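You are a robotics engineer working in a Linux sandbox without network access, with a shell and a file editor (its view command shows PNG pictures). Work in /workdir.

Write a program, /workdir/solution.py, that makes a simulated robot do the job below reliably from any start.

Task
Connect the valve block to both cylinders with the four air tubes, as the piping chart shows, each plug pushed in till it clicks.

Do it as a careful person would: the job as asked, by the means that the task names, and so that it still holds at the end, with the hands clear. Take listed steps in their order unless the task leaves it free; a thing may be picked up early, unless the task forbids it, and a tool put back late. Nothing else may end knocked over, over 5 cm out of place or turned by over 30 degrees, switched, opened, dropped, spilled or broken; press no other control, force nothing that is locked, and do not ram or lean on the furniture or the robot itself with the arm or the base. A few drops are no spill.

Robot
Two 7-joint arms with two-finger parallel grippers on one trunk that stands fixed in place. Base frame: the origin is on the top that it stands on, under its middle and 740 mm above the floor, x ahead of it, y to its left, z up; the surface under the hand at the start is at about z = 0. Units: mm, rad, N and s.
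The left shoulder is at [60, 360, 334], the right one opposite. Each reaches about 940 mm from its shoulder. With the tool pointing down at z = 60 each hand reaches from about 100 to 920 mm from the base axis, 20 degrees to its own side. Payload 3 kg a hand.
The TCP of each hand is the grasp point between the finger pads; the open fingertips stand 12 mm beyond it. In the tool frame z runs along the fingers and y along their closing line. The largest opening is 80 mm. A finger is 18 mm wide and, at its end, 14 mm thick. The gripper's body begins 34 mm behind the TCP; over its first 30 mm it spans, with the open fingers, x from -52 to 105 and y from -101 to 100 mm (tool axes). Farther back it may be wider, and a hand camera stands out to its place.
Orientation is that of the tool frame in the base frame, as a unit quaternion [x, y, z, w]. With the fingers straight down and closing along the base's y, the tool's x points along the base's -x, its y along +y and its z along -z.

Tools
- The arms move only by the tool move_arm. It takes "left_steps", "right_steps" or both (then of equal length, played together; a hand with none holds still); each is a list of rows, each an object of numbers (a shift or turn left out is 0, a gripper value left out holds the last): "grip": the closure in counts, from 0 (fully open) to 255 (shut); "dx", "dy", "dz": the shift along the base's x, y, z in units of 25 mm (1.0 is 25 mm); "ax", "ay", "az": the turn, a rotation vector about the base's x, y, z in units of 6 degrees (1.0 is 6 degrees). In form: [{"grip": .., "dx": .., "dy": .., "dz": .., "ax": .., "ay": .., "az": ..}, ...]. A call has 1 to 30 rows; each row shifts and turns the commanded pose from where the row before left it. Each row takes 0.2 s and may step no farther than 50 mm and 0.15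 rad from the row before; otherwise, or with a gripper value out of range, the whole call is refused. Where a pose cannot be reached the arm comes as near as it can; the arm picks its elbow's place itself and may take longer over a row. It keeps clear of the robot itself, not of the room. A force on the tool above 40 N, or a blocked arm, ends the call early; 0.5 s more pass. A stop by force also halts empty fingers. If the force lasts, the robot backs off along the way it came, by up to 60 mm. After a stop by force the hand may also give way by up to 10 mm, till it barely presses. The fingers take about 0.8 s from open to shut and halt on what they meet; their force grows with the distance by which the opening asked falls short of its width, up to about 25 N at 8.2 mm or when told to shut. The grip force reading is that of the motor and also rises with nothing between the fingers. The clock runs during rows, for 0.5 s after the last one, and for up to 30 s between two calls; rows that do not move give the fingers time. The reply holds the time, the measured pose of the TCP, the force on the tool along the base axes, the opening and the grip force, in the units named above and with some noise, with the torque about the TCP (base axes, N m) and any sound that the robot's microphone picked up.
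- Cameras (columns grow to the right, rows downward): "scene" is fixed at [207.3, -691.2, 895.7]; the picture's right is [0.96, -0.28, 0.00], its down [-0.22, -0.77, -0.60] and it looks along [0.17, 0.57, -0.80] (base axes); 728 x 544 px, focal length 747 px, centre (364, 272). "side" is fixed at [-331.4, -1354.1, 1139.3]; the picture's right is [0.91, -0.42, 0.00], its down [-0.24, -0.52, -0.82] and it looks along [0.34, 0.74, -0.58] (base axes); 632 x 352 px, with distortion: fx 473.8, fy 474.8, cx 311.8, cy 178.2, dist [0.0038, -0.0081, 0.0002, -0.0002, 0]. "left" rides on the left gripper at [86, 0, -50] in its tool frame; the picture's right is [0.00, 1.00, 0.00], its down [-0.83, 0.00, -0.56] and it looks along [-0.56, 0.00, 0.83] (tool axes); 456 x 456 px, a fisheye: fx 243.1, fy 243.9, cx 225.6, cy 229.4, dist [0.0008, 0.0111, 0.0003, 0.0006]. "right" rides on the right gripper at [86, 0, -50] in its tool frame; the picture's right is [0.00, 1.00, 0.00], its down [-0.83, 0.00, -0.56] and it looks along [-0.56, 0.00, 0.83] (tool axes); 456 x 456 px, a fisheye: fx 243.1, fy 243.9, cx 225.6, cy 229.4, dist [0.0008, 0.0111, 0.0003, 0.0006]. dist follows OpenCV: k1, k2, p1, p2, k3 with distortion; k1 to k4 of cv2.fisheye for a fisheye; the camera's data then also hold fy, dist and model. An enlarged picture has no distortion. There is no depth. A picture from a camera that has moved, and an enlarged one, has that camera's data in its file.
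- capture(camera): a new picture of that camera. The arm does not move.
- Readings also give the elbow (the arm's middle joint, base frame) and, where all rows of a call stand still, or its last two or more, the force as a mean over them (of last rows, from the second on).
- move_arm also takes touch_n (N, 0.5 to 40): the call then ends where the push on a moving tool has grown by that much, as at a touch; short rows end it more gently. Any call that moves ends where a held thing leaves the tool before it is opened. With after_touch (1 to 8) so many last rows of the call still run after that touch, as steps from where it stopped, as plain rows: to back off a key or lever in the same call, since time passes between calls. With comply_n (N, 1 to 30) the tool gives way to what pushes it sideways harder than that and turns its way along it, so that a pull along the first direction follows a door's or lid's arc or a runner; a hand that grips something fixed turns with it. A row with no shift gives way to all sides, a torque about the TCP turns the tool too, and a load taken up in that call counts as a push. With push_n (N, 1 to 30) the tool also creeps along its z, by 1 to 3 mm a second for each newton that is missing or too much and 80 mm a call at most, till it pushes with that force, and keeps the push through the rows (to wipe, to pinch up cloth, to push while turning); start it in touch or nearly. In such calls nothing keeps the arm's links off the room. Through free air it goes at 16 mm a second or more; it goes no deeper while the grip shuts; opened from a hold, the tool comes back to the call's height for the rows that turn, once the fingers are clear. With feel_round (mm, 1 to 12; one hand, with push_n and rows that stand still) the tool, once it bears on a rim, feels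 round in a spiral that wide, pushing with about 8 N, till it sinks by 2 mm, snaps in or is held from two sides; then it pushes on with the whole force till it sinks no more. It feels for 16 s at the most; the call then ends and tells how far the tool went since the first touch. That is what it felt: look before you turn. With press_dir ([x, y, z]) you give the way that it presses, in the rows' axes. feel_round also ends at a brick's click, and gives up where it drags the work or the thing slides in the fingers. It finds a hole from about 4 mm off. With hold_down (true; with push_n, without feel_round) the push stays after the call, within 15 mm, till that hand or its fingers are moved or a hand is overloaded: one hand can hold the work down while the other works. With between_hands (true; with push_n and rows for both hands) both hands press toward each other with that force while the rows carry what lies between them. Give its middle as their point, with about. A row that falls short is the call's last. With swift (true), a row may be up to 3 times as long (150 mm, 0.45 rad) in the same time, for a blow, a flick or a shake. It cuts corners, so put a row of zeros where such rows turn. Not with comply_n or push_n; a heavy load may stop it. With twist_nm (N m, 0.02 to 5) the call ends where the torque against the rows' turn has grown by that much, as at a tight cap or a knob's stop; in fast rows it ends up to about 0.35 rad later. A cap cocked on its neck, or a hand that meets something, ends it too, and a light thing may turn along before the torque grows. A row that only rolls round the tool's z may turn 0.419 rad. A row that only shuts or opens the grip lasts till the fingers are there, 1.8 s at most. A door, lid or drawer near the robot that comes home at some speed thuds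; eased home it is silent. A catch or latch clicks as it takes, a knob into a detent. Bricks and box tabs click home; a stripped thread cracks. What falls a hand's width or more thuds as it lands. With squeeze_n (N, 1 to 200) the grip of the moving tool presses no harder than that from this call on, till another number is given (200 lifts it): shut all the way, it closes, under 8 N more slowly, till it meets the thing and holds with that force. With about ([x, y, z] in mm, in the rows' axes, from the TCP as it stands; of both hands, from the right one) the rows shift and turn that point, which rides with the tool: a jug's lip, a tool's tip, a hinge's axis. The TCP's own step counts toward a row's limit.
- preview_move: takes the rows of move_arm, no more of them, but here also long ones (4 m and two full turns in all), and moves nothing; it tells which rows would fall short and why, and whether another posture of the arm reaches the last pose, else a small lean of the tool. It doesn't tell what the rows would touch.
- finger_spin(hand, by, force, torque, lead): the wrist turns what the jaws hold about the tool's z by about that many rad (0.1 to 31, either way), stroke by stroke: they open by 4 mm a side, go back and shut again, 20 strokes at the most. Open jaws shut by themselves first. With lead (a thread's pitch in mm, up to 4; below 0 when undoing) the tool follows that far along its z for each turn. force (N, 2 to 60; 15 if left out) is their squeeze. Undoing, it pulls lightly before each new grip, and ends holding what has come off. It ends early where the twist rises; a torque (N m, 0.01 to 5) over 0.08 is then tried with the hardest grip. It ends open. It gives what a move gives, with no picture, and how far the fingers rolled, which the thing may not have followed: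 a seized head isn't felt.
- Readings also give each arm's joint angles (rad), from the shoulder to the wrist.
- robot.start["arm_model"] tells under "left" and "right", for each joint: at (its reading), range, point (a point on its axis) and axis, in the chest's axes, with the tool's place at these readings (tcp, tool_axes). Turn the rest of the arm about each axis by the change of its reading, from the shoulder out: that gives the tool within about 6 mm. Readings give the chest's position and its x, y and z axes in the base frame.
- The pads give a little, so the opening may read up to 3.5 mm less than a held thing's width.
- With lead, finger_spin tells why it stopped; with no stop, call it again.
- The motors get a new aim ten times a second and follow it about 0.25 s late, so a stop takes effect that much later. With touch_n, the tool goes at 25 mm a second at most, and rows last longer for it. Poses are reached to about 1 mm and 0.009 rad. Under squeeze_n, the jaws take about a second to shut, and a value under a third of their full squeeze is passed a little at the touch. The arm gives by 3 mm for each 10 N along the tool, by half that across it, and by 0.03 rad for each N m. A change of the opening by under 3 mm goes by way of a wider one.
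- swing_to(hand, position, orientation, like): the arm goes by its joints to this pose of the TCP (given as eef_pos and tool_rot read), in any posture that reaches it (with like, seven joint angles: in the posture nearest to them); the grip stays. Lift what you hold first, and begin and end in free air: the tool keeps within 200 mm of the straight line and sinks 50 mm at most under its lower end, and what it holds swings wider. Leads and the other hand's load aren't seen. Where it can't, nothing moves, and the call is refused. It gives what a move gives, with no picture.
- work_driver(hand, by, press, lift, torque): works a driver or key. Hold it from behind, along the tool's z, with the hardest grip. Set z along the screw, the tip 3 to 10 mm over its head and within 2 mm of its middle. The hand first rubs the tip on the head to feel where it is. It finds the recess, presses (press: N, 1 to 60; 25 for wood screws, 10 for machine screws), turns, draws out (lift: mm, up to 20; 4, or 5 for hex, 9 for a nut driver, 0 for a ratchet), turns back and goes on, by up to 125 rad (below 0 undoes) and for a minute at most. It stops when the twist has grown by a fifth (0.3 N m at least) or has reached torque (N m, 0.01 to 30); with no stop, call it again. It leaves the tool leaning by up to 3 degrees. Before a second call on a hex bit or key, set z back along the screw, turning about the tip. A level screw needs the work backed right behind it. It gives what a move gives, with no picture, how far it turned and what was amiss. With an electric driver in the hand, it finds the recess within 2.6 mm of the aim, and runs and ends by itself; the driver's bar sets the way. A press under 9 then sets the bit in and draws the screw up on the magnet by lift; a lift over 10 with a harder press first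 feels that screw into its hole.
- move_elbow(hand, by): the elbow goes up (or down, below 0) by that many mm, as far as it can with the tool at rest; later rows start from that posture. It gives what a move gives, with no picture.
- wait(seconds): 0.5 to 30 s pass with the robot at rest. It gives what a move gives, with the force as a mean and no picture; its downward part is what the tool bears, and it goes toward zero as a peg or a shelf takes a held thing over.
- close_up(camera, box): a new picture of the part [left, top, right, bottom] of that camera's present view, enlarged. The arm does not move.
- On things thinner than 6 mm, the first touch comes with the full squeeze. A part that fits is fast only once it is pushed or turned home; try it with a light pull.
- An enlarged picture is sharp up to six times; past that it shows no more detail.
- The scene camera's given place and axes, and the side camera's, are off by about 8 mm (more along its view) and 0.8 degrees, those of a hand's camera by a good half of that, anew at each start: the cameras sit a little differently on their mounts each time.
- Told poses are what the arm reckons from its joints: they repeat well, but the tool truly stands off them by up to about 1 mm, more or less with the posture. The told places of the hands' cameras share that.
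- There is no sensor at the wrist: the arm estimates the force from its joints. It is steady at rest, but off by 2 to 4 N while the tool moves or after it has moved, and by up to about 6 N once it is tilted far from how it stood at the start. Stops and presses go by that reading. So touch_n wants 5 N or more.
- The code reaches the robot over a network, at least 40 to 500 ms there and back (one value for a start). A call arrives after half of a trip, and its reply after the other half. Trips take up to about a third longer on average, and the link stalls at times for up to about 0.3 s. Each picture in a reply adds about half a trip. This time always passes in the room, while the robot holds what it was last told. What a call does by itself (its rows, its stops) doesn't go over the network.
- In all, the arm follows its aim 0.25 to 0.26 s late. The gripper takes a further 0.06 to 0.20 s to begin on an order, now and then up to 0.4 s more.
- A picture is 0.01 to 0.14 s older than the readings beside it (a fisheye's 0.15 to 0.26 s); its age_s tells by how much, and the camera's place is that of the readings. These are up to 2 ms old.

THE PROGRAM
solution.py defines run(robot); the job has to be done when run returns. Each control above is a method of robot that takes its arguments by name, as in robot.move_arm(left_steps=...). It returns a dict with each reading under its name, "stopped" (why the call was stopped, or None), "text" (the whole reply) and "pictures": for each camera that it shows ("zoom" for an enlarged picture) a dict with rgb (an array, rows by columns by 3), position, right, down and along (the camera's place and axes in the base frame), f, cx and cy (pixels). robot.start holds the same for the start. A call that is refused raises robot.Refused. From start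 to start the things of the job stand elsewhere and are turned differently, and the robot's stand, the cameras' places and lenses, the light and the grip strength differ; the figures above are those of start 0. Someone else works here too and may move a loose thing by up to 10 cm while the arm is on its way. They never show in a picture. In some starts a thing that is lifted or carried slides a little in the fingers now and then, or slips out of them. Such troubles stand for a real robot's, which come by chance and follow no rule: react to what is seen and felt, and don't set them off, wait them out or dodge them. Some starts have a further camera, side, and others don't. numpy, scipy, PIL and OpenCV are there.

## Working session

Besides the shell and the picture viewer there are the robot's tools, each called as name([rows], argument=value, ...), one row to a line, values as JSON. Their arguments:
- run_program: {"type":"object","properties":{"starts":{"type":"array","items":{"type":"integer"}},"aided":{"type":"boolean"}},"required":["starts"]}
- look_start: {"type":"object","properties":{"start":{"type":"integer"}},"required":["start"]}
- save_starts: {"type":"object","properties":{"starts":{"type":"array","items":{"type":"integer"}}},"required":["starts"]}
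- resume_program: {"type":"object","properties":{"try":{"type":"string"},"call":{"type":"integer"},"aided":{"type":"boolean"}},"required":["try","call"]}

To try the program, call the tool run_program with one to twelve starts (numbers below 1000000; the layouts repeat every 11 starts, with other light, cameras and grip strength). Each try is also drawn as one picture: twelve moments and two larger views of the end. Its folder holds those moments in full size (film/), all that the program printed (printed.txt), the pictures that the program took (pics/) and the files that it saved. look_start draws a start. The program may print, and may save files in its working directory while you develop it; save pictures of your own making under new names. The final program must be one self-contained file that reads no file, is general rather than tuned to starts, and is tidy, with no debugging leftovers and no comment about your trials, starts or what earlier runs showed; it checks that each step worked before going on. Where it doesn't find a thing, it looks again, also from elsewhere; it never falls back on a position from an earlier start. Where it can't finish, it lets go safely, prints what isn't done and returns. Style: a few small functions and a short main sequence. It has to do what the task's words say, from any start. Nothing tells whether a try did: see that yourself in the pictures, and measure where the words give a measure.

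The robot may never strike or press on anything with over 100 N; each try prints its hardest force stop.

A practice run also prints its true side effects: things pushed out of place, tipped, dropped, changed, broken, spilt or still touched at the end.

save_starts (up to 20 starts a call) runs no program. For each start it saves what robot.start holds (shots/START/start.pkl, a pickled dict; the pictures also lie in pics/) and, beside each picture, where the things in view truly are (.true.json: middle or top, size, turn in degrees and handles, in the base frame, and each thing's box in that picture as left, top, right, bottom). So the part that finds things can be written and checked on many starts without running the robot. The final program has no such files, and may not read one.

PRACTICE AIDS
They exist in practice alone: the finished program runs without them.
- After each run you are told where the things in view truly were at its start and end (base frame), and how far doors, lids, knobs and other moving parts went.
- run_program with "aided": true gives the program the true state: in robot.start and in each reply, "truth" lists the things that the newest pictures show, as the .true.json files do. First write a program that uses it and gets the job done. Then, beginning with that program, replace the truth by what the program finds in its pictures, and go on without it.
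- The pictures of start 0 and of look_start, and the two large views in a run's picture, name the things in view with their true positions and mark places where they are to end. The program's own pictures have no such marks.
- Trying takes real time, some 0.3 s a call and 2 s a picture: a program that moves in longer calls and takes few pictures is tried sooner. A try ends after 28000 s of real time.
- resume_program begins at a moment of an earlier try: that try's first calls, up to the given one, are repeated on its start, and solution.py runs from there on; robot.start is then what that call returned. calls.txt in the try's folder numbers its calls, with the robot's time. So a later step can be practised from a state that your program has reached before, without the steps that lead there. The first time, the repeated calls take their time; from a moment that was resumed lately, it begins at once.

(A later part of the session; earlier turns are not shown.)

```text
hub 28.6 [1.059, -0.394, 0.016, 2.501, 0.255, 1.176, 0.956] None
cap right r_top (456, 456, 3) real 1.9
cap right r_z0 (456, 456, 3) real 1.4
cap right r_z1 (456, 456, 3) real 2.1
cap right r_z2 (456, 456, 3) real 1.6
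right t 30.8 p [229.3, -69.6, 190.9] F [0.4, 1.6, 0.5] op 79.9 stop None pics [] real 1.4
right t 31.6 p [229.4, -69.6, 191.1] F [0.9, 1.5, 0.1] op 79.9 stop None pics [] real 0.7
cap right r_c0 (456, 456, 3) real 2.0
right t 33.3 p [250.7, 19.7, 129.2] F [-0.4, 0.6, 0.9] op 79.9 stop None pics [] real 1.7
right t 34.1 p [250.5, 19.4, 129.1] F [-0.8, 1.1, 0.9] op 79.9 stop None pics [] real 0.7
cap right r_c1 (456, 456, 3) real 1.7
right t 36.1 p [249.4, -70.1, 110.2] F [-0.4, 0.6, 0.6] op 79.9 stop None pics [] real 1.6
right t 36.9 p [249.4, -70.0, 110.3] F [-0.8, 0.6, 0.8] op 79.9 stop None pics [] real 1.5
cap right r_c2 (456, 456, 3) real 1.6
right t 38.9 p [250.3, -119.7, 130.0] F [-1.2, 0.8, 0.5] op 79.9 stop None pics [] real 1.8
right t 39.7 p [250.4, -119.6, 129.9] F [-0.8, 0.4, 0.9] op 79.9 stop None pics [] real 0.8
cap right r_c3 (456, 456, 3) real 1.5
cap right r_f (456, 456, 3) real 1.5
right t 41.6 p [230.1, -70.4, 200.8] F [-1.3, 2.3, -0.9] op 79.9 stop None pics [] real 1.8
right t 43.0 p [209.7, 0.2, 319.5] F [-0.7, 1.9, -1.1] op 79.9 stop None pics [] real 2.3

start 4: the program ran to its end; ended at 46 s after 46 calls; force stops 0; side effects: none; picture: runs/012_start4/film.png
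truly, at the start (base frame, mm): blue air tube middle [235.0, -139.0, 4.0]; blue tube plug middle [280.0, 63.0, 7.0], turned -61.0 degrees; blue tube plug middle [171.0, -336.0, 7.0], turned -94.0 degrees; black air tube middle [99.0, -67.0, 4.0]; black tube plug middle [53.0, 135.0, 7.0], turned -75.0 degrees; black tube plug middle [138.0, -270.0, 7.0], turned -57.0 degrees; blue air tube middle [174.0, -19.0, 4.0]; blue tube plug middle [153.0, 187.0, 7.0], turned -86.0 degrees; blue tube plug middle [184.0, -225.0, 7.0], turned -81.0 degrees; black air tube middle [221.0, -73.0, 9.0]; black tube plug middle [228.0, 134.0, 7.0], turned 172.0 degrees; black tube plug middle [247.0, -277.0, 7.0], turned 14.0 degrees; leaflet middle [529.0, -445.0, 133.0], turned -90.0 degrees; piping chart middle [526.0, 14.0, 133.0], turned -90.0 degrees; fuse carton middle [500.0, 310.0, 23.0], turned -85.0 degrees; shim carton middle [595.0, 315.0, 23.0], turned -93.0 degrees
truly, at the end (base frame, mm): blue air tube middle [235.0, -139.0, 4.0]; blue tube plug middle [280.0, 63.0, 7.0], turned -61.0 degrees; blue tube plug middle [171.0, -336.0, 7.0], turned -94.0 degrees; black air tube middle [99.0, -67.0, 4.0]; black tube plug middle [53.0, 135.0, 7.0], turned -75.0 degrees; black tube plug middle [138.0, -270.0, 7.0], turned -57.0 degrees; blue air tube middle [174.0, -19.0, 4.0]; blue tube plug middle [153.0, 187.0, 7.0], turned -86.0 degrees; blue tube plug middle [184.0, -225.0, 7.0], turned -81.0 degrees; black air tube middle [221.0, -73.0, 9.0]; black tube plug middle [228.0, 134.0, 7.0], turned 172.0 degrees; black tube plug middle [247.0, -277.0, 7.0], turned 14.0 degrees; piping chart middle [526.0, 14.0, 133.0], turned -90.0 degrees
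6, 3) real 1.8
left t 9.2 p [229.5, -69.7, 191.1] F [-1.4, -1.1, 0.6] op 80.0 stop None pics [] real 1.4
left t 10.0 p [229.6, -69.5, 191.0] F [-1.5, -0.1, 1.9] op 80.0 stop None pics [] real 0.8
cap left l_c0 (456, 456, 3) real 1.9
left t 11.8 p [251.0, 19.9, 129.5] F [-1.5, -2.1, 0.4] op 80.0 stop None pics [] real 1.7
left t 12.7 p [250.9, 19.8, 129.6] F [-0.7, -2.9, 0.0] op 80.0 stop None pics [] real 0.7
cap left l_c1 (456, 456, 3) real 2.7
left t 14.7 p [249.2, -69.9, 109.0] F [-0.6, -0.5, 0.4] op 80.0 stop None pics [] real 1.8
left t 15.5 p [249.5, -69.8, 109.3] F [0.3, 0.1, -0.1] op 80.0 stop None pics [] real 0.9
cap left l_c2 (456, 456, 3) real 2.1
left t 17.6 p [250.1, -120.8, 130.3] F [-2.0, -0.6, -0.6] op 80.0 stop None pics [] real 1.8
left t 18.4 p [250.3, -120.8, 130.7] F [-1.7, -1.2, -0.6] op 80.0 stop None pics [] real 0.9
cap left l_c3 (456, 456, 3) real 3.2
cap left l_f (456, 456, 3) real 2.0
left t 20.5 p [229.2, -69.1, 199.9] F [1.3, -1.2, 0.0] op 80.0 stop None pics [] real 1.7
left t 21.9 p [210.7, 0.2, 320.3] F [-1.2, -2.1, 0.5] op 80.0 stop None pics [] real 1.4
park 26.4 [-0.998, -0.195, -0.042, 2.114, -0.009, 1.218, 0.014] None
hub 30.6 [1.056, -0.394, 0.019, 2.499, 0.257, 1.178, 0.958] None
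cap right r_top (456, 456, 3) real 1.6
cap right r_z0 (456, 456, 3) real 1.8
cap right r_z1 (456, 456, 3) real 2.3
cap right r_z2 (456, 456, 3) real 2.1
right t 33.1 p [229.5, -70.2, 190.3] F [-0.7, -0.9, 0.2] op 80.0 stop None pics [] real 1.4
right t 33.9 p [229.6, -70.2, 190.5] F [-0.4, -0.6, 0.0] op 80.0 stop None pics [] real 0.8
cap right r_c0 (456, 456, 3) real 1.6
right t 35.9 p [250.4, 19.3, 128.9] F [-0.8, -1.6, -0.6] op 80.0 stop None pics [] real 1.7
right t 36.7 p [250.5, 19.2, 129.1] F [-0.5, -1.6, 0.1] op 80.0 stop None pics [] real 0.8
cap right r_c1 (456, 456, 3) real 2.3
right t 38.5 p [249.5, -69.7, 110.5] F [0.0, 0.3, -0.1] op 80.0 stop None pics [] real 1.5
right t 39.4 p [249.5, -69.6, 110.4] F [0.8, 0.5, -0.5] op 80.0 stop None pics [] real 0.7
cap right r_c2 (456, 456, 3) real 1.3
right t 41.4 p [250.5, -119.8, 129.8] F [0.2, 0.1, -0.7] op 80.0 stop None pics [] real 1.6
right t 42.2 p [250.7, -119.8, 129.9] F [0.7, 0.3, -0.6] op 80.0 stop None pics [] real 0.7
cap right r_c3 (456, 456, 3) real 2.0
cap right r_f (456, 456, 3) real 1.4
right t 44.3 p [229.9, -69.6, 200.4] F [-0.3, -0.4, -0.8] op 80.0 stop None pics [] real 1.7
right t 45.8 p [209.8, -0.6, 320.1] F [-0.6, -0.3, -0.4] op 80.0 stop None pics [] real 1.5

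start 5: the program ran to its end; ended at 53 s after 46 calls; force stops 0; side effects: none; picture: runs/012_start5/film.png
truly, at the start (base frame, mm): blue air tube middle [41.0, -34.0, 4.0]; blue tube plug middle [69.0, 171.0, 7.0], turned -95.0 degrees; blue tube plug middle [4.0, -238.0, 7.0], turned -78.0 degrees; black air tube middle [140.0, -64.0, 4.0]; black tube plug middle [131.0, 143.0, 7.0], turned -85.0 degrees; black tube plug middle [141.0, -271.0, 7.0], turned -68.0 degrees; blue air tube middle [278.0, -137.0, 6.0]; blue tube plug middle [283.0, 70.0, 7.0], turned 174.0 degrees; blue tube plug middle [273.0, -345.0, 7.0], turned -1.0 degrees; black air tube middle [238.0, -71.0, 4.0]; black tube plug middle [245.0, 136.0, 7.0], turned -89.0 degrees; black tube plug middle [223.0, -277.0, 7.0], turned -72.0 degrees; leaflet middle [529.0, -445.0, 133.0], turned -90.0 degrees; piping chart middle [522.0, 6.0, 133.0], turned -93.0 degrees; filter bowl middle [200.0, -450.0, 111.0], turned -90.0 degrees; baffle nut middle [200.0, -450.0, 106.0], turned -90.0 degrees
truly, at the end (base frame, mm): blue air tube middle [41.0, -34.0, 4.0]; blue tube plug middle [69.0, 171.0, 7.0], turned -95.0 degrees; blue tube plug middle [4.0, -238.0, 7.0], turned -78.0 degrees; black air tube middle [140.0, -64.0, 4.0]; black tube plug middle [131.0, 143.0, 7.0], turned -85.0 degrees; black tube plug middle [141.0, -271.0, 7.0], turned -68.0 degrees; blue air tube middle [278.0, -137.0, 6.0]; blue tube plug middle [283.0, 70.0, 7.0], turned 174.0 degrees; blue tube plug middle [273.0, -345.0, 7.0], turned -1.0 degrees; black air tube middle [238.0, -71.0, 4.0]; black tube plug middle [245.0, 136.0, 7.0], turned -89.0 degrees; black tube plug middle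 [223.0, -277.0, 7.0], turned -72.0 degrees; piping chart middle [522.0, 6.0, 133.0], turned -93.0 degrees
2 (456, 456, 3) real 1.8
left t 11.0 p [230.2, -69.9, 190.1] F [-1.1, 1.9, -1.0] op 80.0 stop None pics [] real 1.8
left t 11.9 p [230.1, -69.8, 190.0] F [-0.7, 1.5, -1.1] op 80.0 stop None pics [] real 0.9
cap left l_c0 (456, 456, 3) real 2.1
left t 14.2 p [250.5, 20.7, 130.0] F [1.0, 0.8, -2.3] op 80.0 stop None pics [] real 1.8
left t 15.1 p [250.5, 20.6, 130.1] F [1.2, 0.8, -2.2] op 80.0 stop None pics [] real 1.0
cap left l_c1 (456, 456, 3) real 3.3
left t 17.2 p [250.3, -69.9, 109.7] F [-0.8, 2.1, -1.0] op 80.0 stop None pics [] real 1.9
left t 18.2 p [250.2, -69.7, 109.8] F [-0.6, 2.2, -1.4] op 80.0 stop None pics [] real 1.0
cap left l_c2 (456, 456, 3) real 2.6
left t 20.6 p [250.5, -120.8, 130.0] F [0.1, 0.6, -0.2] op 80.0 stop None pics [] real 2.4
left t 21.5 p [250.3, -120.4, 130.3] F [0.0, 0.7, -0.3] op 80.0 stop None pics [] real 1.7
cap left l_c3 (456, 456, 3) real 2.6
cap left l_f (456, 456, 3) real 1.9
left t 24.0 p [229.4, -69.5, 200.0] F [0.7, -0.3, -2.2] op 80.0 stop None pics [] real 1.8
left t 25.6 p [210.0, -0.2, 319.7] F [3.4, 2.5, -2.0] op 80.0 stop None pics [] real 1.6
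park 30.0 [-1.004, -0.192, -0.038, 2.11, -0.007, 1.227, 0.009] None
hub 34.3 [1.063, -0.398, 0.014, 2.503, 0.253, 1.173, 0.962] None
cap right r_top (456, 456, 3) real 3.0
cap right r_z0 (456, 456, 3) real 1.4
cap right r_z1 (456, 456, 3) real 1.3
cap right r_z2 (456, 456, 3) real 1.9
right t 37.9 p [230.1, -69.8, 190.5] F [-1.4, -1.1, 0.3] op 80.0 stop None pics [] real 1.6
right t 38.9 p [230.2, -69.7, 190.8] F [-1.5, -1.5, -0.1] op 80.0 stop None pics [] real 0.9
cap right r_c0 (456, 456, 3) real 1.5
right t 41.0 p [250.2, 19.7, 129.3] F [-1.8, -1.1, 0.5] op 80.0 stop None pics [] real 1.5
right t 42.0 p [250.4, 19.7, 129.0] F [-1.6, -1.4, 0.6] op 80.0 stop None pics [] real 0.9
cap right r_c1 (456, 456, 3) real 2.0
right t 44.3 p [249.6, -69.9, 110.6] F [0.4, -0.6, 0.9] op 80.0 stop None pics [] real 2.0
right t 45.2 p [249.5, -70.1, 110.4] F [0.2, -1.0, 1.5] op 80.0 stop None pics [] real 0.8
cap right r_c2 (456, 456, 3) real 1.8
right t 47.6 p [250.2, -119.8, 129.8] F [0.8, 0.0, 0.4] op 80.0 stop None pics [] real 2.7
right t 48.6 p [250.4, -119.7, 129.7] F [0.0, -0.4, 0.6] op 80.0 stop None pics [] real 2.1
cap right r_c3 (456, 456, 3) real 2.5
cap right r_f (456, 456, 3) real 1.9
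right t 51.2 p [229.5, -70.4, 200.4] F [-0.6, 0.2, 0.1] op 80.0 stop None pics [] real 2.0
right t 52.8 p [209.9, 0.5, 320.1] F [-0.3, 0.3, 0.1] op 80.0 stop None pics [] real 1.6

start 6: the program ran to its end; ended at 54 s after 46 calls; force stops 0; side effects: none; picture: runs/012_start6/film.png
truly, at the start (base frame, mm): blue air tube middle [182.0, -218.0, 4.0]; blue tube plug middle [156.0, -13.0, 7.0], turned -80.0 degrees; blue tube plug middle [200.0, -424.0, 7.0], turned -63.0 degrees; black air tube middle [120.0, -51.0, 4.0]; black tube plug middle [84.0, 152.0, 7.0], turned -77.0 degrees; black tube plug middle [148.0, -257.0, 7.0], turned -60.0 degrees; blue air tube middle [174.0, -29.0, 4.0]; blue tube plug middle [127.0, 173.0, 7.0], turned -74.0 degrees; blue tube plug middle [213.0, -232.0, 7.0], turned -57.0 degrees; black air tube middle [259.0, -172.0, 4.0]; black tube plug middle [274.0, 34.0, 7.0], turned -92.0 degrees; black tube plug middle [236.0, -378.0, 7.0], turned -74.0 degrees; piping chart middle [544.0, -100.0, 133.0], turned -90.0 degrees; filter bowl middle [200.0, -550.0, 111.0], turned -90.0 degrees; baffle nut middle [200.0, -550.0, 106.0], turned -90.0 degrees; leaflet middle [529.0, -545.0, 133.0], turned -90.0 degrees
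truly, at the end (base frame, mm): blue air tube middle [182.0, -218.0, 4.0]; blue tube plug middle [156.0, -13.0, 7.0], turned -80.0 degrees; blue tube plug middle [200.0, -424.0, 7.0], turned -63.0 degrees; black air tube middle [120.0, -51.0, 4.0]; black tube plug middle [84.0, 152.0, 7.0], turned -77.0 degrees; black tube plug middle [148.0, -257.0, 7.0], turned -60.0 degrees; blue air tube middle [174.0, -29.0, 4.0]; blue tube plug middle [127.0, 173.0, 7.0], turned -74.0 degrees; blue tube plug middle [213.0, -232.0, 7.0], turned -57.0 degrees; black air tube middle [259.0, -172.0, 4.0]; black tube plug middle [274.0, 34.0, 7.0], turned -92.0 degrees; black tube plug middle [236.0, -378.0, 7.0], turned -74.0 degrees; piping chart middle [544.0, -100.0, 133.0], turned -90.0 degrees
2 (456, 456, 3) real 1.9
left t 11.2 p [229.7, -70.8, 190.9] F [0.8, 1.5, 0.0] op 79.9 stop None pics [] real 1.7
left t 12.2 p [229.9, -70.4, 190.7] F [0.1, 2.2, -0.8] op 79.9 stop None pics [] real 1.0
cap left l_c0 (456, 456, 3) real 2.2
left t 14.4 p [249.9, 20.6, 130.4] F [-0.7, 0.4, 1.1] op 79.9 stop None pics [] real 1.8
left t 15.4 p [249.8, 20.4, 130.5] F [-0.5, 0.1, -0.1] op 79.9 stop None pics [] real 0.8
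cap left l_c1 (456, 456, 3) real 2.9
left t 17.6 p [250.3, -71.1, 109.3] F [0.1, 1.9, 0.7] op 79.9 stop None pics [] real 1.7
left t 18.6 p [250.3, -70.9, 109.5] F [-0.2, 1.5, 0.2] op 79.9 stop None pics [] real 0.9
cap left l_c2 (456, 456, 3) real 1.6
left t 21.0 p [248.8, -119.7, 130.3] F [0.9, 2.4, -1.3] op 79.9 stop None pics [] real 1.8
left t 22.0 p [248.9, -119.9, 130.2] F [0.1, 1.3, -0.4] op 79.9 stop None pics [] real 1.4
cap left l_c3 (456, 456, 3) real 2.1
cap left l_f (456, 456, 3) real 2.0
left t 24.7 p [229.8, -69.0, 200.0] F [0.5, 1.4, -1.7] op 79.9 stop None pics [] real 1.8
left t 26.4 p [210.2, -1.0, 320.7] F [0.3, 0.2, -1.0] op 79.9 stop None pics [] real 1.5
park 30.8 [-0.998, -0.192, -0.042, 2.11, -0.012, 1.225, 0.01] None
hub 35.2 [1.058, -0.393, 0.019, 2.498, 0.255, 1.178, 0.956] None
cap right r_top (456, 456, 3) real 2.9
cap right r_z0 (456, 456, 3) real 2.1
cap right r_z1 (456, 456, 3) real 1.8
cap right r_z2 (456, 456, 3) real 2.4
right t 39.0 p [229.7, -70.3, 190.4] F [-2.0, 0.0, -1.1] op 79.9 stop None pics [] real 1.8
right t 40.0 p [229.7, -70.2, 190.4] F [-1.4, -0.2, -1.2] op 79.9 stop None pics [] real 0.9
cap right r_c0 (456, 456, 3) real 2.3
right t 42.2 p [250.3, 20.1, 129.6] F [-2.5, 0.1, 0.8] op 79.9 stop None pics [] real 1.8
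right t 43.2 p [250.3, 19.7, 129.7] F [-2.2, -0.2, 0.7] op 79.9 stop None pics [] real 1.7
cap right r_c1 (456, 456, 3) real 1.9
right t 45.7 p [250.0, -70.4, 110.3] F [-2.4, -1.2, 0.1] op 79.9 stop None pics [] real 2.1
right t 46.7 p [250.0, -70.4, 110.3] F [-2.5, -1.8, 0.0] op 79.9 stop None pics [] real 1.1
cap right r_c2 (456, 456, 3) real 1.9
right t 49.1 p [249.5, -120.2, 129.7] F [-2.3, 0.3, -1.4] op 79.9 stop None pics [] real 2.2
right t 50.1 p [249.6, -120.0, 129.6] F [-1.9, 0.9, -0.9] op 79.9 stop None pics [] real 2.0
cap right r_c3 (456, 456, 3) real 2.2
cap right r_f (456, 456, 3) real 2.2
right t 52.7 p [229.7, -69.7, 200.5] F [0.1, -1.5, 1.5] op 79.9 stop None pics [] real 1.7
right t 54.3 p [210.8, -0.1, 320.0] F [-1.5, -2.0, -0.1] op 79.9 stop None pics [] real 1.4

start 7: the program ran to its end; ended at 44 s after 46 calls; force stops 0; side effects: none; picture: runs/012_start7/film.png
truly, at the start (base frame, mm): blue air tube middle [83.0, 38.0, 4.0]; blue tube plug middle [133.0, 239.0, 7.0], turned -102.0 degrees; blue tube plug middle [24.0, -161.0, 7.0], turned -84.0 degrees; black air tube middle [207.0, 64.0, 4.0]; black tube plug middle [205.0, 271.0, 7.0], turned -108.0 degrees; black tube plug middle [232.0, -141.0, 7.0], turned -49.0 degrees; blue air tube middle [153.0, -47.0, 4.0]; blue tube plug middle [151.0, 160.0, 7.0], turned -78.0 degrees; blue tube plug middle [150.0, -254.0, 7.0], turned -71.0 degrees; black air tube middle [306.0, 65.0, 4.0]; black tube plug middle [318.0, 272.0, 7.0], turned -98.0 degrees; black tube plug middle [290.0, -141.0, 7.0], turned -90.0 degrees; piping chart middle [535.0, 15.0, 133.0], turned -88.0 degrees; leaflet middle [529.0, -445.0, 133.0], turned -90.0 degrees; fuse carton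 middle [500.0, 310.0, 23.0], turned -85.0 degrees; shim carton middle [595.0, 315.0, 23.0], turned -93.0 degrees
truly, at the end (base frame, mm): blue air tube middle [83.0, 38.0, 4.0]; blue tube plug middle [133.0, 239.0, 7.0], turned -102.0 degrees; blue tube plug middle [24.0, -161.0, 7.0], turned -84.0 degrees; black air tube middle [207.0, 64.0, 4.0]; black tube plug middle [205.0, 271.0, 7.0], turned -108.0 degrees; black tube plug middle [232.0, -141.0, 7.0], turned -49.0 degrees; blue air tube middle [153.0, -47.0, 4.0]; blue tube plug middle [151.0, 160.0, 7.0], turned -78.0 degrees; blue tube plug middle [150.0, -254.0, 7.0], turned -71.0 degrees; black air tube middle [306.0, 65.0, 4.0]; black tube plug middle [318.0, 272.0, 7.0], turned -98.0 degrees; black tube plug middle [290.0, -141.0, 7.0], turned -90.0 degrees; piping chart middle [535.0, 15.0, 133.0], turned -88.0 degrees

cap left l_z2 (456, 456, 3) real 1.8
left t 8.8 p [229.7, -70.2, 190.4] F [-0.4, 0.2, 0.5] op 80.0 stop None pics [] real 1.5
left t 9.6 p [229.9, -69.9, 190.5] F [-0.4, 0.5, 0.1] op 80.0 stop None pics [] real 1.0
cap left l_c0 (456, 456, 3) real 2.0
left t 11.5 p [250.6, 20.2, 129.6] F [0.6, 1.0, 0.3] op 80.0 stop None pics [] real 1.8
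left t 12.3 p [250.5, 19.9, 129.7] F [0.6, 0.8, 0.2] op 80.0 stop None pics [] real 0.7
cap left l_c1 (456, 456, 3) real 2.2
left t 14.1 p [249.6, -70.4, 109.6] F [-0.4, 0.9, 1.2] op 80.0 stop None pics [] real 2.1
left t 14.9 p [249.8, -70.2, 109.9] F [-0.2, 0.8, 1.2] op 80.0 stop None pics [] real 0.8
cap left l_c2 (456, 456, 3) real 1.5
left t 16.8 p [250.4, -119.8, 129.4] F [-0.9, 1.6, 0.7] op 80.0 stop None pics [] real 1.6
left t 17.6 p [250.3, -119.9, 129.6] F [-0.9, 1.4, 0.8] op 80.0 stop None pics [] real 0.7
cap left l_c3 (456, 456, 3) real 1.8
cap left l_f (456, 456, 3) real 2.1
left t 19.5 p [229.2, -69.7, 200.3] F [1.1, 0.6, 1.1] op 80.0 stop None pics [] real 1.6
left t 20.9 p [209.9, 0.1, 319.9] F [0.5, -0.5, 0.7] op 80.0 stop None pics [] real 1.4
park 25.4 [-1.016, -0.194, -0.028, 2.112, -0.002, 1.222, 0.002] None
hub 29.5 [1.063, -0.396, 0.012, 2.501, 0.255, 1.176, 0.962] None
cap right r_top (456, 456, 3) real 1.9
cap right r_z0 (456, 456, 3) real 1.4
cap right r_z1 (456, 456, 3) real 1.8
cap right r_z2 (456, 456, 3) real 2.2
right t 31.7 p [230.2, -68.9, 189.8] F [-0.4, 0.9, 1.9] op 80.0 stop None pics [] real 1.5
right t 32.5 p [230.3, -70.0, 189.9] F [-0.2, 0.8, 1.0] op 80.0 stop None pics [] real 0.8
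cap right r_c0 (456, 456, 3) real 2.1
right t 34.3 p [249.3, 20.4, 130.0] F [0.3, -0.8, 0.9] op 80.0 stop None pics [] real 1.7
right t 35.1 p [249.2, 20.5, 129.8] F [0.6, -0.7, 1.4] op 80.0 stop None pics [] real 0.8
cap right r_c1 (456, 456, 3) real 1.9
right t 37.0 p [250.1, -71.1, 110.2] F [0.2, 1.4, 1.5] op 80.0 stop None pics [] real 1.8
right t 37.8 p [249.9, -70.0, 109.7] F [-1.0, 0.3, -0.1] op 80.0 stop None pics [] real 1.7
cap right r_c2 (456, 456, 3) real 1.7
right t 39.6 p [250.6, -120.2, 131.0] F [0.6, 1.1, 0.2] op 80.0 stop None pics [] real 1.8
right t 40.4 p [250.6, -120.2, 130.9] F [-0.7, 1.0, -0.3] op 80.0 stop None pics [] real 0.9
cap right r_c3 (456, 456, 3) real 2.1
cap right r_f (456, 456, 3) real 1.6
right t 42.3 p [229.0, -70.1, 199.9] F [-0.1, -0.6, 0.2] op 80.0 stop None pics [] real 1.7
right t 43.6 p [209.8, -0.3, 320.1] F [0.0, 0.7, 0.1] op 80.0 stop None pics [] real 2.5

start 8: the program ran to its end; ended at 60 s after 46 calls; force stops 0; side effects: none; picture: runs/012_start8/film.png
truly, at the start (base frame, mm): blue air tube middle [83.0, 39.0, 4.0]; blue tube plug middle [89.0, 246.0, 7.0], turned -89.0 degrees; blue tube plug middle [70.0, -167.0, 7.0], turned -72.0 degrees; black air tube middle [131.0, -58.0, 4.0]; black tube plug middle [119.0, 149.0, 7.0], turned -84.0 degrees; black tube plug middle [135.0, -265.0, 7.0], turned -67.0 degrees; blue air tube middle [295.0, -142.0, 4.0]; blue tube plug middle [283.0, 64.0, 7.0], turned -84.0 degrees; blue tube plug middle [299.0, -349.0, 7.0], turned -67.0 degrees; black air tube middle [254.0, 33.0, 4.0]; black tube plug middle [238.0, 240.0, 7.0], turned -83.0 degrees; black tube plug middle [262.0, -174.0, 7.0], turned -66.0 degrees; leaflet middle [529.0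, -445.0, 133.0], turned -90.0 degrees; piping chart middle [531.0, 24.0, 133.0], turned -94.0 degrees; fuse carton middle [500.0, 310.0, 23.0], turned -85.0 degrees; filter bowl middle [200.0, -450.0, 111.0], turned -90.0 degrees
truly, at the end (base frame, mm): blue air tube middle [83.0, 39.0, 4.0]; blue tube plug middle [89.0, 246.0, 7.0], turned -89.0 degrees; blue tube plug middle [70.0, -167.0, 7.0], turned -72.0 degrees; black air tube middle [131.0, -58.0, 4.0]; black tube plug middle [119.0, 149.0, 7.0], turned -84.0 degrees; black tube plug middle [135.0, -265.0, 7.0], turned -67.0 degrees; blue air tube middle [295.0, -142.0, 4.0]; blue tube plug middle [283.0, 64.0, 7.0], turned -84.0 degrees; blue tube plug middle [299.0, -349.0, 7.0], turned -67.0 degrees; black air tube middle [254.0, 33.0, 4.0]; black tube plug middle [238.0, 240.0, 7.0], turned -83.0 degrees; black tube plug middle [262.0, -174.0, 7.0], turned -66.0 degrees; piping chart middle [531.0, 24.0, 133.0], turned -94.0 degrees
(456, 456, 3) real 1.9
left t 11.9 p [229.9, -70.2, 190.6] F [-0.2, -0.1, 1.0] op 80.0 stop None pics [] real 1.8
left t 13.0 p [229.9, -69.9, 190.2] F [-0.2, 0.2, 0.6] op 80.0 stop None pics [] real 1.1
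cap left l_c0 (456, 456, 3) real 2.3
left t 15.6 p [250.2, 19.9, 130.4] F [-0.6, -1.5, -1.8] op 80.0 stop None pics [] real 2.0
left t 16.6 p [250.1, 19.6, 130.6] F [-0.2, -1.2, -1.7] op 80.0 stop None pics [] real 1.8
cap left l_c1 (456, 456, 3) real 2.6
left t 19.2 p [250.6, -70.2, 110.4] F [0.0, 1.7, -1.7] op 80.0 stop None pics [] real 2.0
left t 20.3 p [250.7, -70.3, 110.2] F [0.3, 1.3, -1.9] op 80.0 stop None pics [] real 0.9
cap left l_c2 (456, 456, 3) real 1.8
left t 23.0 p [249.3, -119.7, 129.4] F [0.8, -0.6, 0.1] op 80.0 stop None pics [] real 2.3
left t 24.1 p [249.4, -119.6, 129.6] F [0.9, -0.7, -0.2] op 80.0 stop None pics [] real 0.9
cap left l_c3 (456, 456, 3) real 2.5
cap left l_f (456, 456, 3) real 2.2
left t 27.4 p [230.4, -70.1, 199.9] F [0.4, -0.9, -1.1] op 80.0 stop None pics [] real 1.9
left t 29.1 p [210.1, -0.2, 320.5] F [-0.3, -1.2, 1.9] op 80.0 stop None pics [] real 2.3
park 33.7 [-0.988, -0.192, -0.052, 2.11, -0.01, 1.225, 0.01] None
hub 38.1 [1.063, -0.396, 0.014, 2.501, 0.255, 1.176, 0.962] None
cap right r_top (456, 456, 3) real 1.9
cap right r_z0 (456, 456, 3) real 1.7
cap right r_z1 (456, 456, 3) real 2.5
cap right r_z2 (456, 456, 3) real 2.3
right t 42.8 p [230.5, -69.4, 190.7] F [0.7, 0.3, 0.9] op 80.0 stop None pics [] real 1.9
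right t 43.9 p [230.5, -69.5, 190.8] F [0.4, 0.2, 1.0] op 80.0 stop None pics [] real 1.0
cap right r_c0 (456, 456, 3) real 2.2
right t 46.4 p [250.4, 20.3, 129.2] F [1.3, -0.7, 0.0] op 80.0 stop None pics [] real 1.9
right t 47.5 p [250.3, 20.0, 129.3] F [0.8, -0.5, -0.1] op 80.0 stop None pics [] real 1.8
cap right r_c1 (456, 456, 3) real 2.6
right t 50.2 p [249.0, -70.3, 110.2] F [1.4, -1.5, -0.2] op 80.0 stop None pics [] real 2.2
right t 51.3 p [249.1, -70.4, 110.1] F [1.3, -1.0, -0.1] op 80.0 stop None pics [] real 1.0
cap right r_c2 (456, 456, 3) real 2.2
right t 54.0 p [250.5, -120.1, 129.6] F [0.4, -1.3, -1.4] op 80.0 stop None pics [] real 2.9
right t 55.1 p [250.8, -120.1, 129.6] F [0.3, -0.7, -0.4] op 80.0 stop None pics [] real 1.0
cap right r_c3 (456, 456, 3) real 2.6
cap right r_f (456, 456, 3) real 1.8
right t 58.2 p [228.9, -69.5, 200.9] F [-0.2, -2.0, -0.5] op 80.0 stop None pics [] real 2.0
right t 59.9 p [210.3, -0.5, 320.1] F [0.9, 0.2, 0.8] op 80.0 stop None pics [] real 2.3

start 9: the program ran to its end; ended at 46 s after 46 calls; force stops 0; side effects: none; picture: runs/012_start9/film.png
truly, at the start (base frame, mm): blue air tube middle [191.0, 54.0, 4.0]; blue tube plug middle [175.0, 259.0, 7.0], turned -125.0 degrees; blue tube plug middle [244.0, -146.0, 7.0], turned -36.0 degrees; black air tube middle [93.0, -25.0, 4.0]; black tube plug middle [139.0, 177.0, 7.0], turned -89.0 degrees; black tube plug middle [39.0, -224.0, 7.0], turned -81.0 degrees; blue air tube middle [271.0, 56.0, 4.0]; blue tube plug middle [232.0, 260.0, 7.0], turned -81.0 degrees; blue tube plug middle [309.0, -147.0, 7.0], turned -72.0 degrees; black air tube middle [249.0, -116.0, 4.0]; black tube plug middle [215.0, 88.0, 7.0], turned -86.0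 degrees; black tube plug middle [283.0, -320.0, 7.0], turned -72.0 degrees; leaflet middle [529.0, -445.0, 133.0], turned -90.0 degrees; piping chart middle [526.0, 21.0, 133.0], turned -91.0 degrees; filter bowl middle [200.0, -450.0, 111.0], turned -90.0 degrees; baffle nut middle [200.0, -450.0, 106.0], turned -90.0 degrees
truly, at the end (base frame, mm): blue air tube middle [191.0, 54.0, 4.0]; blue tube plug middle [175.0, 259.0, 7.0], turned -125.0 degrees; blue tube plug middle [244.0, -146.0, 7.0], turned -36.0 degrees; black air tube middle [93.0, -25.0, 4.0]; black tube plug middle [139.0, 177.0, 7.0], turned -89.0 degrees; black tube plug middle [39.0, -224.0, 7.0], turned -81.0 degrees; blue air tube middle [271.0, 56.0, 4.0]; blue tube plug middle [232.0, 260.0, 7.0], turned -81.0 degrees; blue tube plug middle [309.0, -147.0, 7.0], turned -72.0 degrees; black air tube middle [249.0, -116.0, 4.0]; black tube plug middle [215.0, 88.0, 7.0], turned -86.0 degrees; black tube plug middle [283.0, -320.0, 7.0], turned -72.0 degrees; piping chart middle [526.0, 21.0, 133.0], turned -91.0 degrees
cap left l_z2 (456, 456, 3) real 1.6
left t 9.3 p [229.4, -71.5, 189.8] F [0.0, 1.3, 0.3] op 79.9 stop None pics [] real 1.5
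left t 10.1 p [229.4, -71.1, 189.5] F [0.3, 1.0, -0.3] op 79.9 stop None pics [] real 0.8
cap left l_c0 (456, 456, 3) real 1.8
left t 11.9 p [250.3, 20.6, 130.6] F [0.5, 0.8, -0.3] op 79.9 stop None pics [] real 1.7
left t 12.7 p [250.3, 20.3, 130.8] F [0.5, 1.0, -0.8] op 79.9 stop None pics [] real 0.9
cap left l_c1 (456, 456, 3) real 2.2
left t 14.8 p [249.7, -70.3, 109.6] F [-0.4, 2.0, 0.3] op 79.9 stop None pics [] real 2.2
left t 15.6 p [250.0, -70.0, 109.8] F [-0.3, 1.8, -0.1] op 79.9 stop None pics [] real 0.7
cap left l_c2 (456, 456, 3) real 2.1
left t 17.5 p [249.6, -119.1, 130.4] F [0.3, 0.8, -1.6] op 79.9 stop None pics [] real 1.7
left t 18.4 p [249.7, -119.0, 130.3] F [0.2, 0.7, -1.2] op 79.9 stop None pics [] real 0.8
cap left l_c3 (456, 456, 3) real 2.2
cap left l_f (456, 456, 3) real 1.5
left t 20.3 p [230.2, -70.1, 198.9] F [0.0, -1.0, -1.9] op 79.9 stop None pics [] real 1.5
left t 21.7 p [210.5, -0.3, 321.2] F [0.6, -0.1, -2.1] op 79.9 stop None pics [] real 1.3
park 26.2 [-0.991, -0.194, -0.051, 2.11, -0.01, 1.225, 0.009] None
hub 30.4 [1.065, -0.393, 0.012, 2.498, 0.253, 1.176, 0.962] None
cap right r_top (456, 456, 3) real 1.6
cap right r_z0 (456, 456, 3) real 1.8
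cap right r_z1 (456, 456, 3) real 1.5
cap right r_z2 (456, 456, 3) real 1.7
right t 32.9 p [230.3, -70.0, 190.6] F [-0.6, 2.3, 2.3] op 79.9 stop None pics [] real 1.7
right t 33.8 p [230.3, -70.0, 190.6] F [-0.5, 2.6, 2.8] op 79.9 stop None pics [] real 0.9
cap right r_c0 (456, 456, 3) real 1.7
right t 36.0 p [249.9, 19.9, 129.0] F [0.1, 1.0, 0.5] op 79.9 stop None pics [] real 2.1
right t 36.8 p [249.9, 19.8, 128.9] F [0.1, 0.6, 0.1] op 79.9 stop None pics [] real 0.8
cap right r_c1 (456, 456, 3) real 2.3
right t 38.9 p [250.3, -71.0, 110.6] F [1.5, 3.0, 1.7] op 79.9 stop None pics [] real 1.9
right t 39.7 p [250.4, -70.8, 110.4] F [-0.1, 2.4, 2.4] op 79.9 stop None pics [] real 0.8
cap right r_c2 (456, 456, 3) real 1.5
right t 41.5 p [249.4, -119.5, 130.1] F [0.2, 0.6, 0.7] op 79.9 stop None pics [] real 1.7
right t 42.3 p [249.7, -119.4, 130.0] F [-0.2, -1.0, 1.7] op 79.9 stop None pics [] real 0.8
cap right r_c3 (456, 456, 3) real 2.0
cap right r_f (456, 456, 3) real 1.1
right t 44.4 p [230.1, -69.7, 200.0] F [0.5, 1.1, -0.3] op 79.9 stop None pics [] real 1.7
right t 45.8 p [209.4, -0.4, 320.0] F [0.9, 1.1, 0.3] op 79.9 stop None pics [] real 1.3

start 10: the program ran to its end; ended at 65 s after 46 calls; force stops 0; side effects: none; picture: runs/012_start10/film.png
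truly, at the start (base frame, mm): blue air tube middle [65.0, -13.0, 4.0]; blue tube plug middle [45.0, 194.0, 7.0], turned -85.0 degrees; blue tube plug middle [76.0, -219.0, 7.0], turned -65.0 degrees; black air tube middle [241.0, -119.0, 4.0]; black tube plug middle [274.0, 85.0, 7.0], turned -76.0 degrees; black tube plug middle [190.0, -319.0, 7.0], turned -103.0 degrees; blue air tube middle [154.0, 28.0, 4.0]; blue tube plug middle [94.0, 226.0, 7.0], turned -69.0 degrees; blue tube plug middle [206.0, -172.0, 7.0], turned -69.0 degrees; black air tube middle [219.0, -11.0, 6.0]; black tube plug middle [169.0, 188.0, 7.0], turned -97.0 degrees; black tube plug middle [302.0, -200.0, 7.0], turned 122.0 degrees; leaflet middle [529.0, -445.0, 133.0], turned -90.0 degrees; piping chart middle [537.0, 20.0, 133.0], turned -91.0 degrees; filter bowl middle [200.0, -450.0, 111.0], turned -90.0 degrees; baffle nut middle [200.0, -450.0, 106.0], turned -90.0 degrees
truly, at the end (base frame, mm): blue air tube middle [65.0, -13.0, 4.0]; blue tube plug middle [45.0, 194.0, 7.0], turned -85.0 degrees; blue tube plug middle [76.0, -219.0, 7.0], turned -65.0 degrees; black air tube middle [241.0, -119.0, 4.0]; black tube plug middle [274.0, 85.0, 7.0], turned -76.0 degrees; black tube plug middle [190.0, -319.0, 7.0], turned -103.0 degrees; blue air tube middle [154.0, 28.0, 4.0]; blue tube plug middle [94.0, 226.0, 7.0], turned -69.0 degrees; blue tube plug middle [206.0, -172.0, 7.0], turned -69.0 degrees; black air tube middle [219.0, -11.0, 6.0]; black tube plug middle [169.0, 188.0, 7.0], turned -97.0 degrees; black tube plug middle [302.0, -200.0, 7.0], turned 122.0 degrees; piping chart middle [537.0, 20.0, 133.0], turned -91.0 degrees
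 456, 3) real 2.1
left t 14.0 p [230.3, -71.1, 189.4] F [-0.5, 0.1, -0.6] op 80.0 stop None pics [] real 1.9
left t 15.2 p [230.5, -70.9, 189.6] F [-0.5, 0.0, -0.9] op 80.0 stop None pics [] real 1.1
cap left l_c0 (456, 456, 3) real 2.6
left t 17.8 p [249.9, 20.8, 131.0] F [0.9, -0.6, 0.0] op 80.0 stop None pics [] real 2.0
left t 19.1 p [250.1, 21.0, 130.9] F [1.0, 0.1, 0.1] op 80.0 stop None pics [] real 2.1
cap left l_c1 (456, 456, 3) real 2.4
left t 21.7 p [250.2, -70.7, 109.1] F [1.1, 0.5, -0.5] op 80.0 stop None pics [] real 2.0
left t 22.9 p [250.4, -70.4, 109.4] F [0.9, 0.0, -1.0] op 80.0 stop None pics [] real 1.1
cap left l_c2 (456, 456, 3) real 2.8
left t 25.9 p [249.7, -120.3, 129.8] F [0.2, -0.4, -0.7] op 80.0 stop None pics [] real 2.3
left t 27.0 p [249.7, -120.1, 129.6] F [0.0, -0.4, -0.6] op 80.0 stop None pics [] real 1.1
cap left l_c3 (456, 456, 3) real 2.1
cap left l_f (456, 456, 3) real 2.6
left t 30.4 p [230.7, -70.1, 200.7] F [-0.2, -0.5, 0.2] op 80.0 stop None pics [] real 2.8
left t 32.1 p [208.8, -0.2, 319.9] F [-0.6, -1.5, -0.9] op 80.0 stop None pics [] real 1.8
park 36.7 [-0.995, -0.195, -0.047, 2.114, -0.007, 1.222, 0.005] None
hub 41.2 [1.063, -0.396, 0.016, 2.501, 0.255, 1.175, 0.958] None
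cap right r_top (456, 456, 3) real 2.1
cap right r_z0 (456, 456, 3) real 2.2
cap right r_z1 (456, 456, 3) real 1.8
cap right r_z2 (456, 456, 3) real 1.8
right t 46.4 p [230.6, -69.9, 190.6] F [0.0, -0.3, -0.3] op 80.0 stop None pics [] real 1.9
right t 47.7 p [230.6, -69.9, 190.6] F [0.0, -0.5, -0.7] op 80.0 stop None pics [] real 1.1
cap right r_c0 (456, 456, 3) real 1.8
right t 50.3 p [250.2, 20.7, 129.7] F [0.6, -2.1, -1.1] op 80.0 stop None pics [] real 2.1
right t 51.5 p [250.2, 20.2, 129.6] F [-0.2, -2.0, -0.9] op 80.0 stop None pics [] real 2.1
cap right r_c1 (456, 456, 3) real 2.2
right t 54.3 p [250.5, -70.3, 110.8] F [-0.5, 1.1, -2.6] op 80.0 stop None pics [] real 2.5
right t 55.5 p [250.7, -70.2, 110.4] F [-0.6, 0.9, -2.3] op 80.0 stop None pics [] real 1.2
cap right r_c2 (456, 456, 3) real 2.7
right t 58.3 p [249.6, -119.8, 130.7] F [0.7, 0.1, -2.2] op 80.0 stop None pics [] real 2.3
right t 59.5 p [249.8, -119.7, 130.6] F [0.0, -0.3, -2.2] op 80.0 stop None pics [] real 1.3
cap right r_c3 (456, 456, 3) real 1.9
cap right r_f (456, 456, 3) real 1.9
right t 62.8 p [229.7, -70.5, 199.6] F [-0.4, 0.1, 0.0] op 80.0 stop None pics [] real 2.3
right t 64.6 p [210.0, 0.2, 320.2] F [0.6, -1.5, -2.3] op 80.0 stop None pics [] real 1.9
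```

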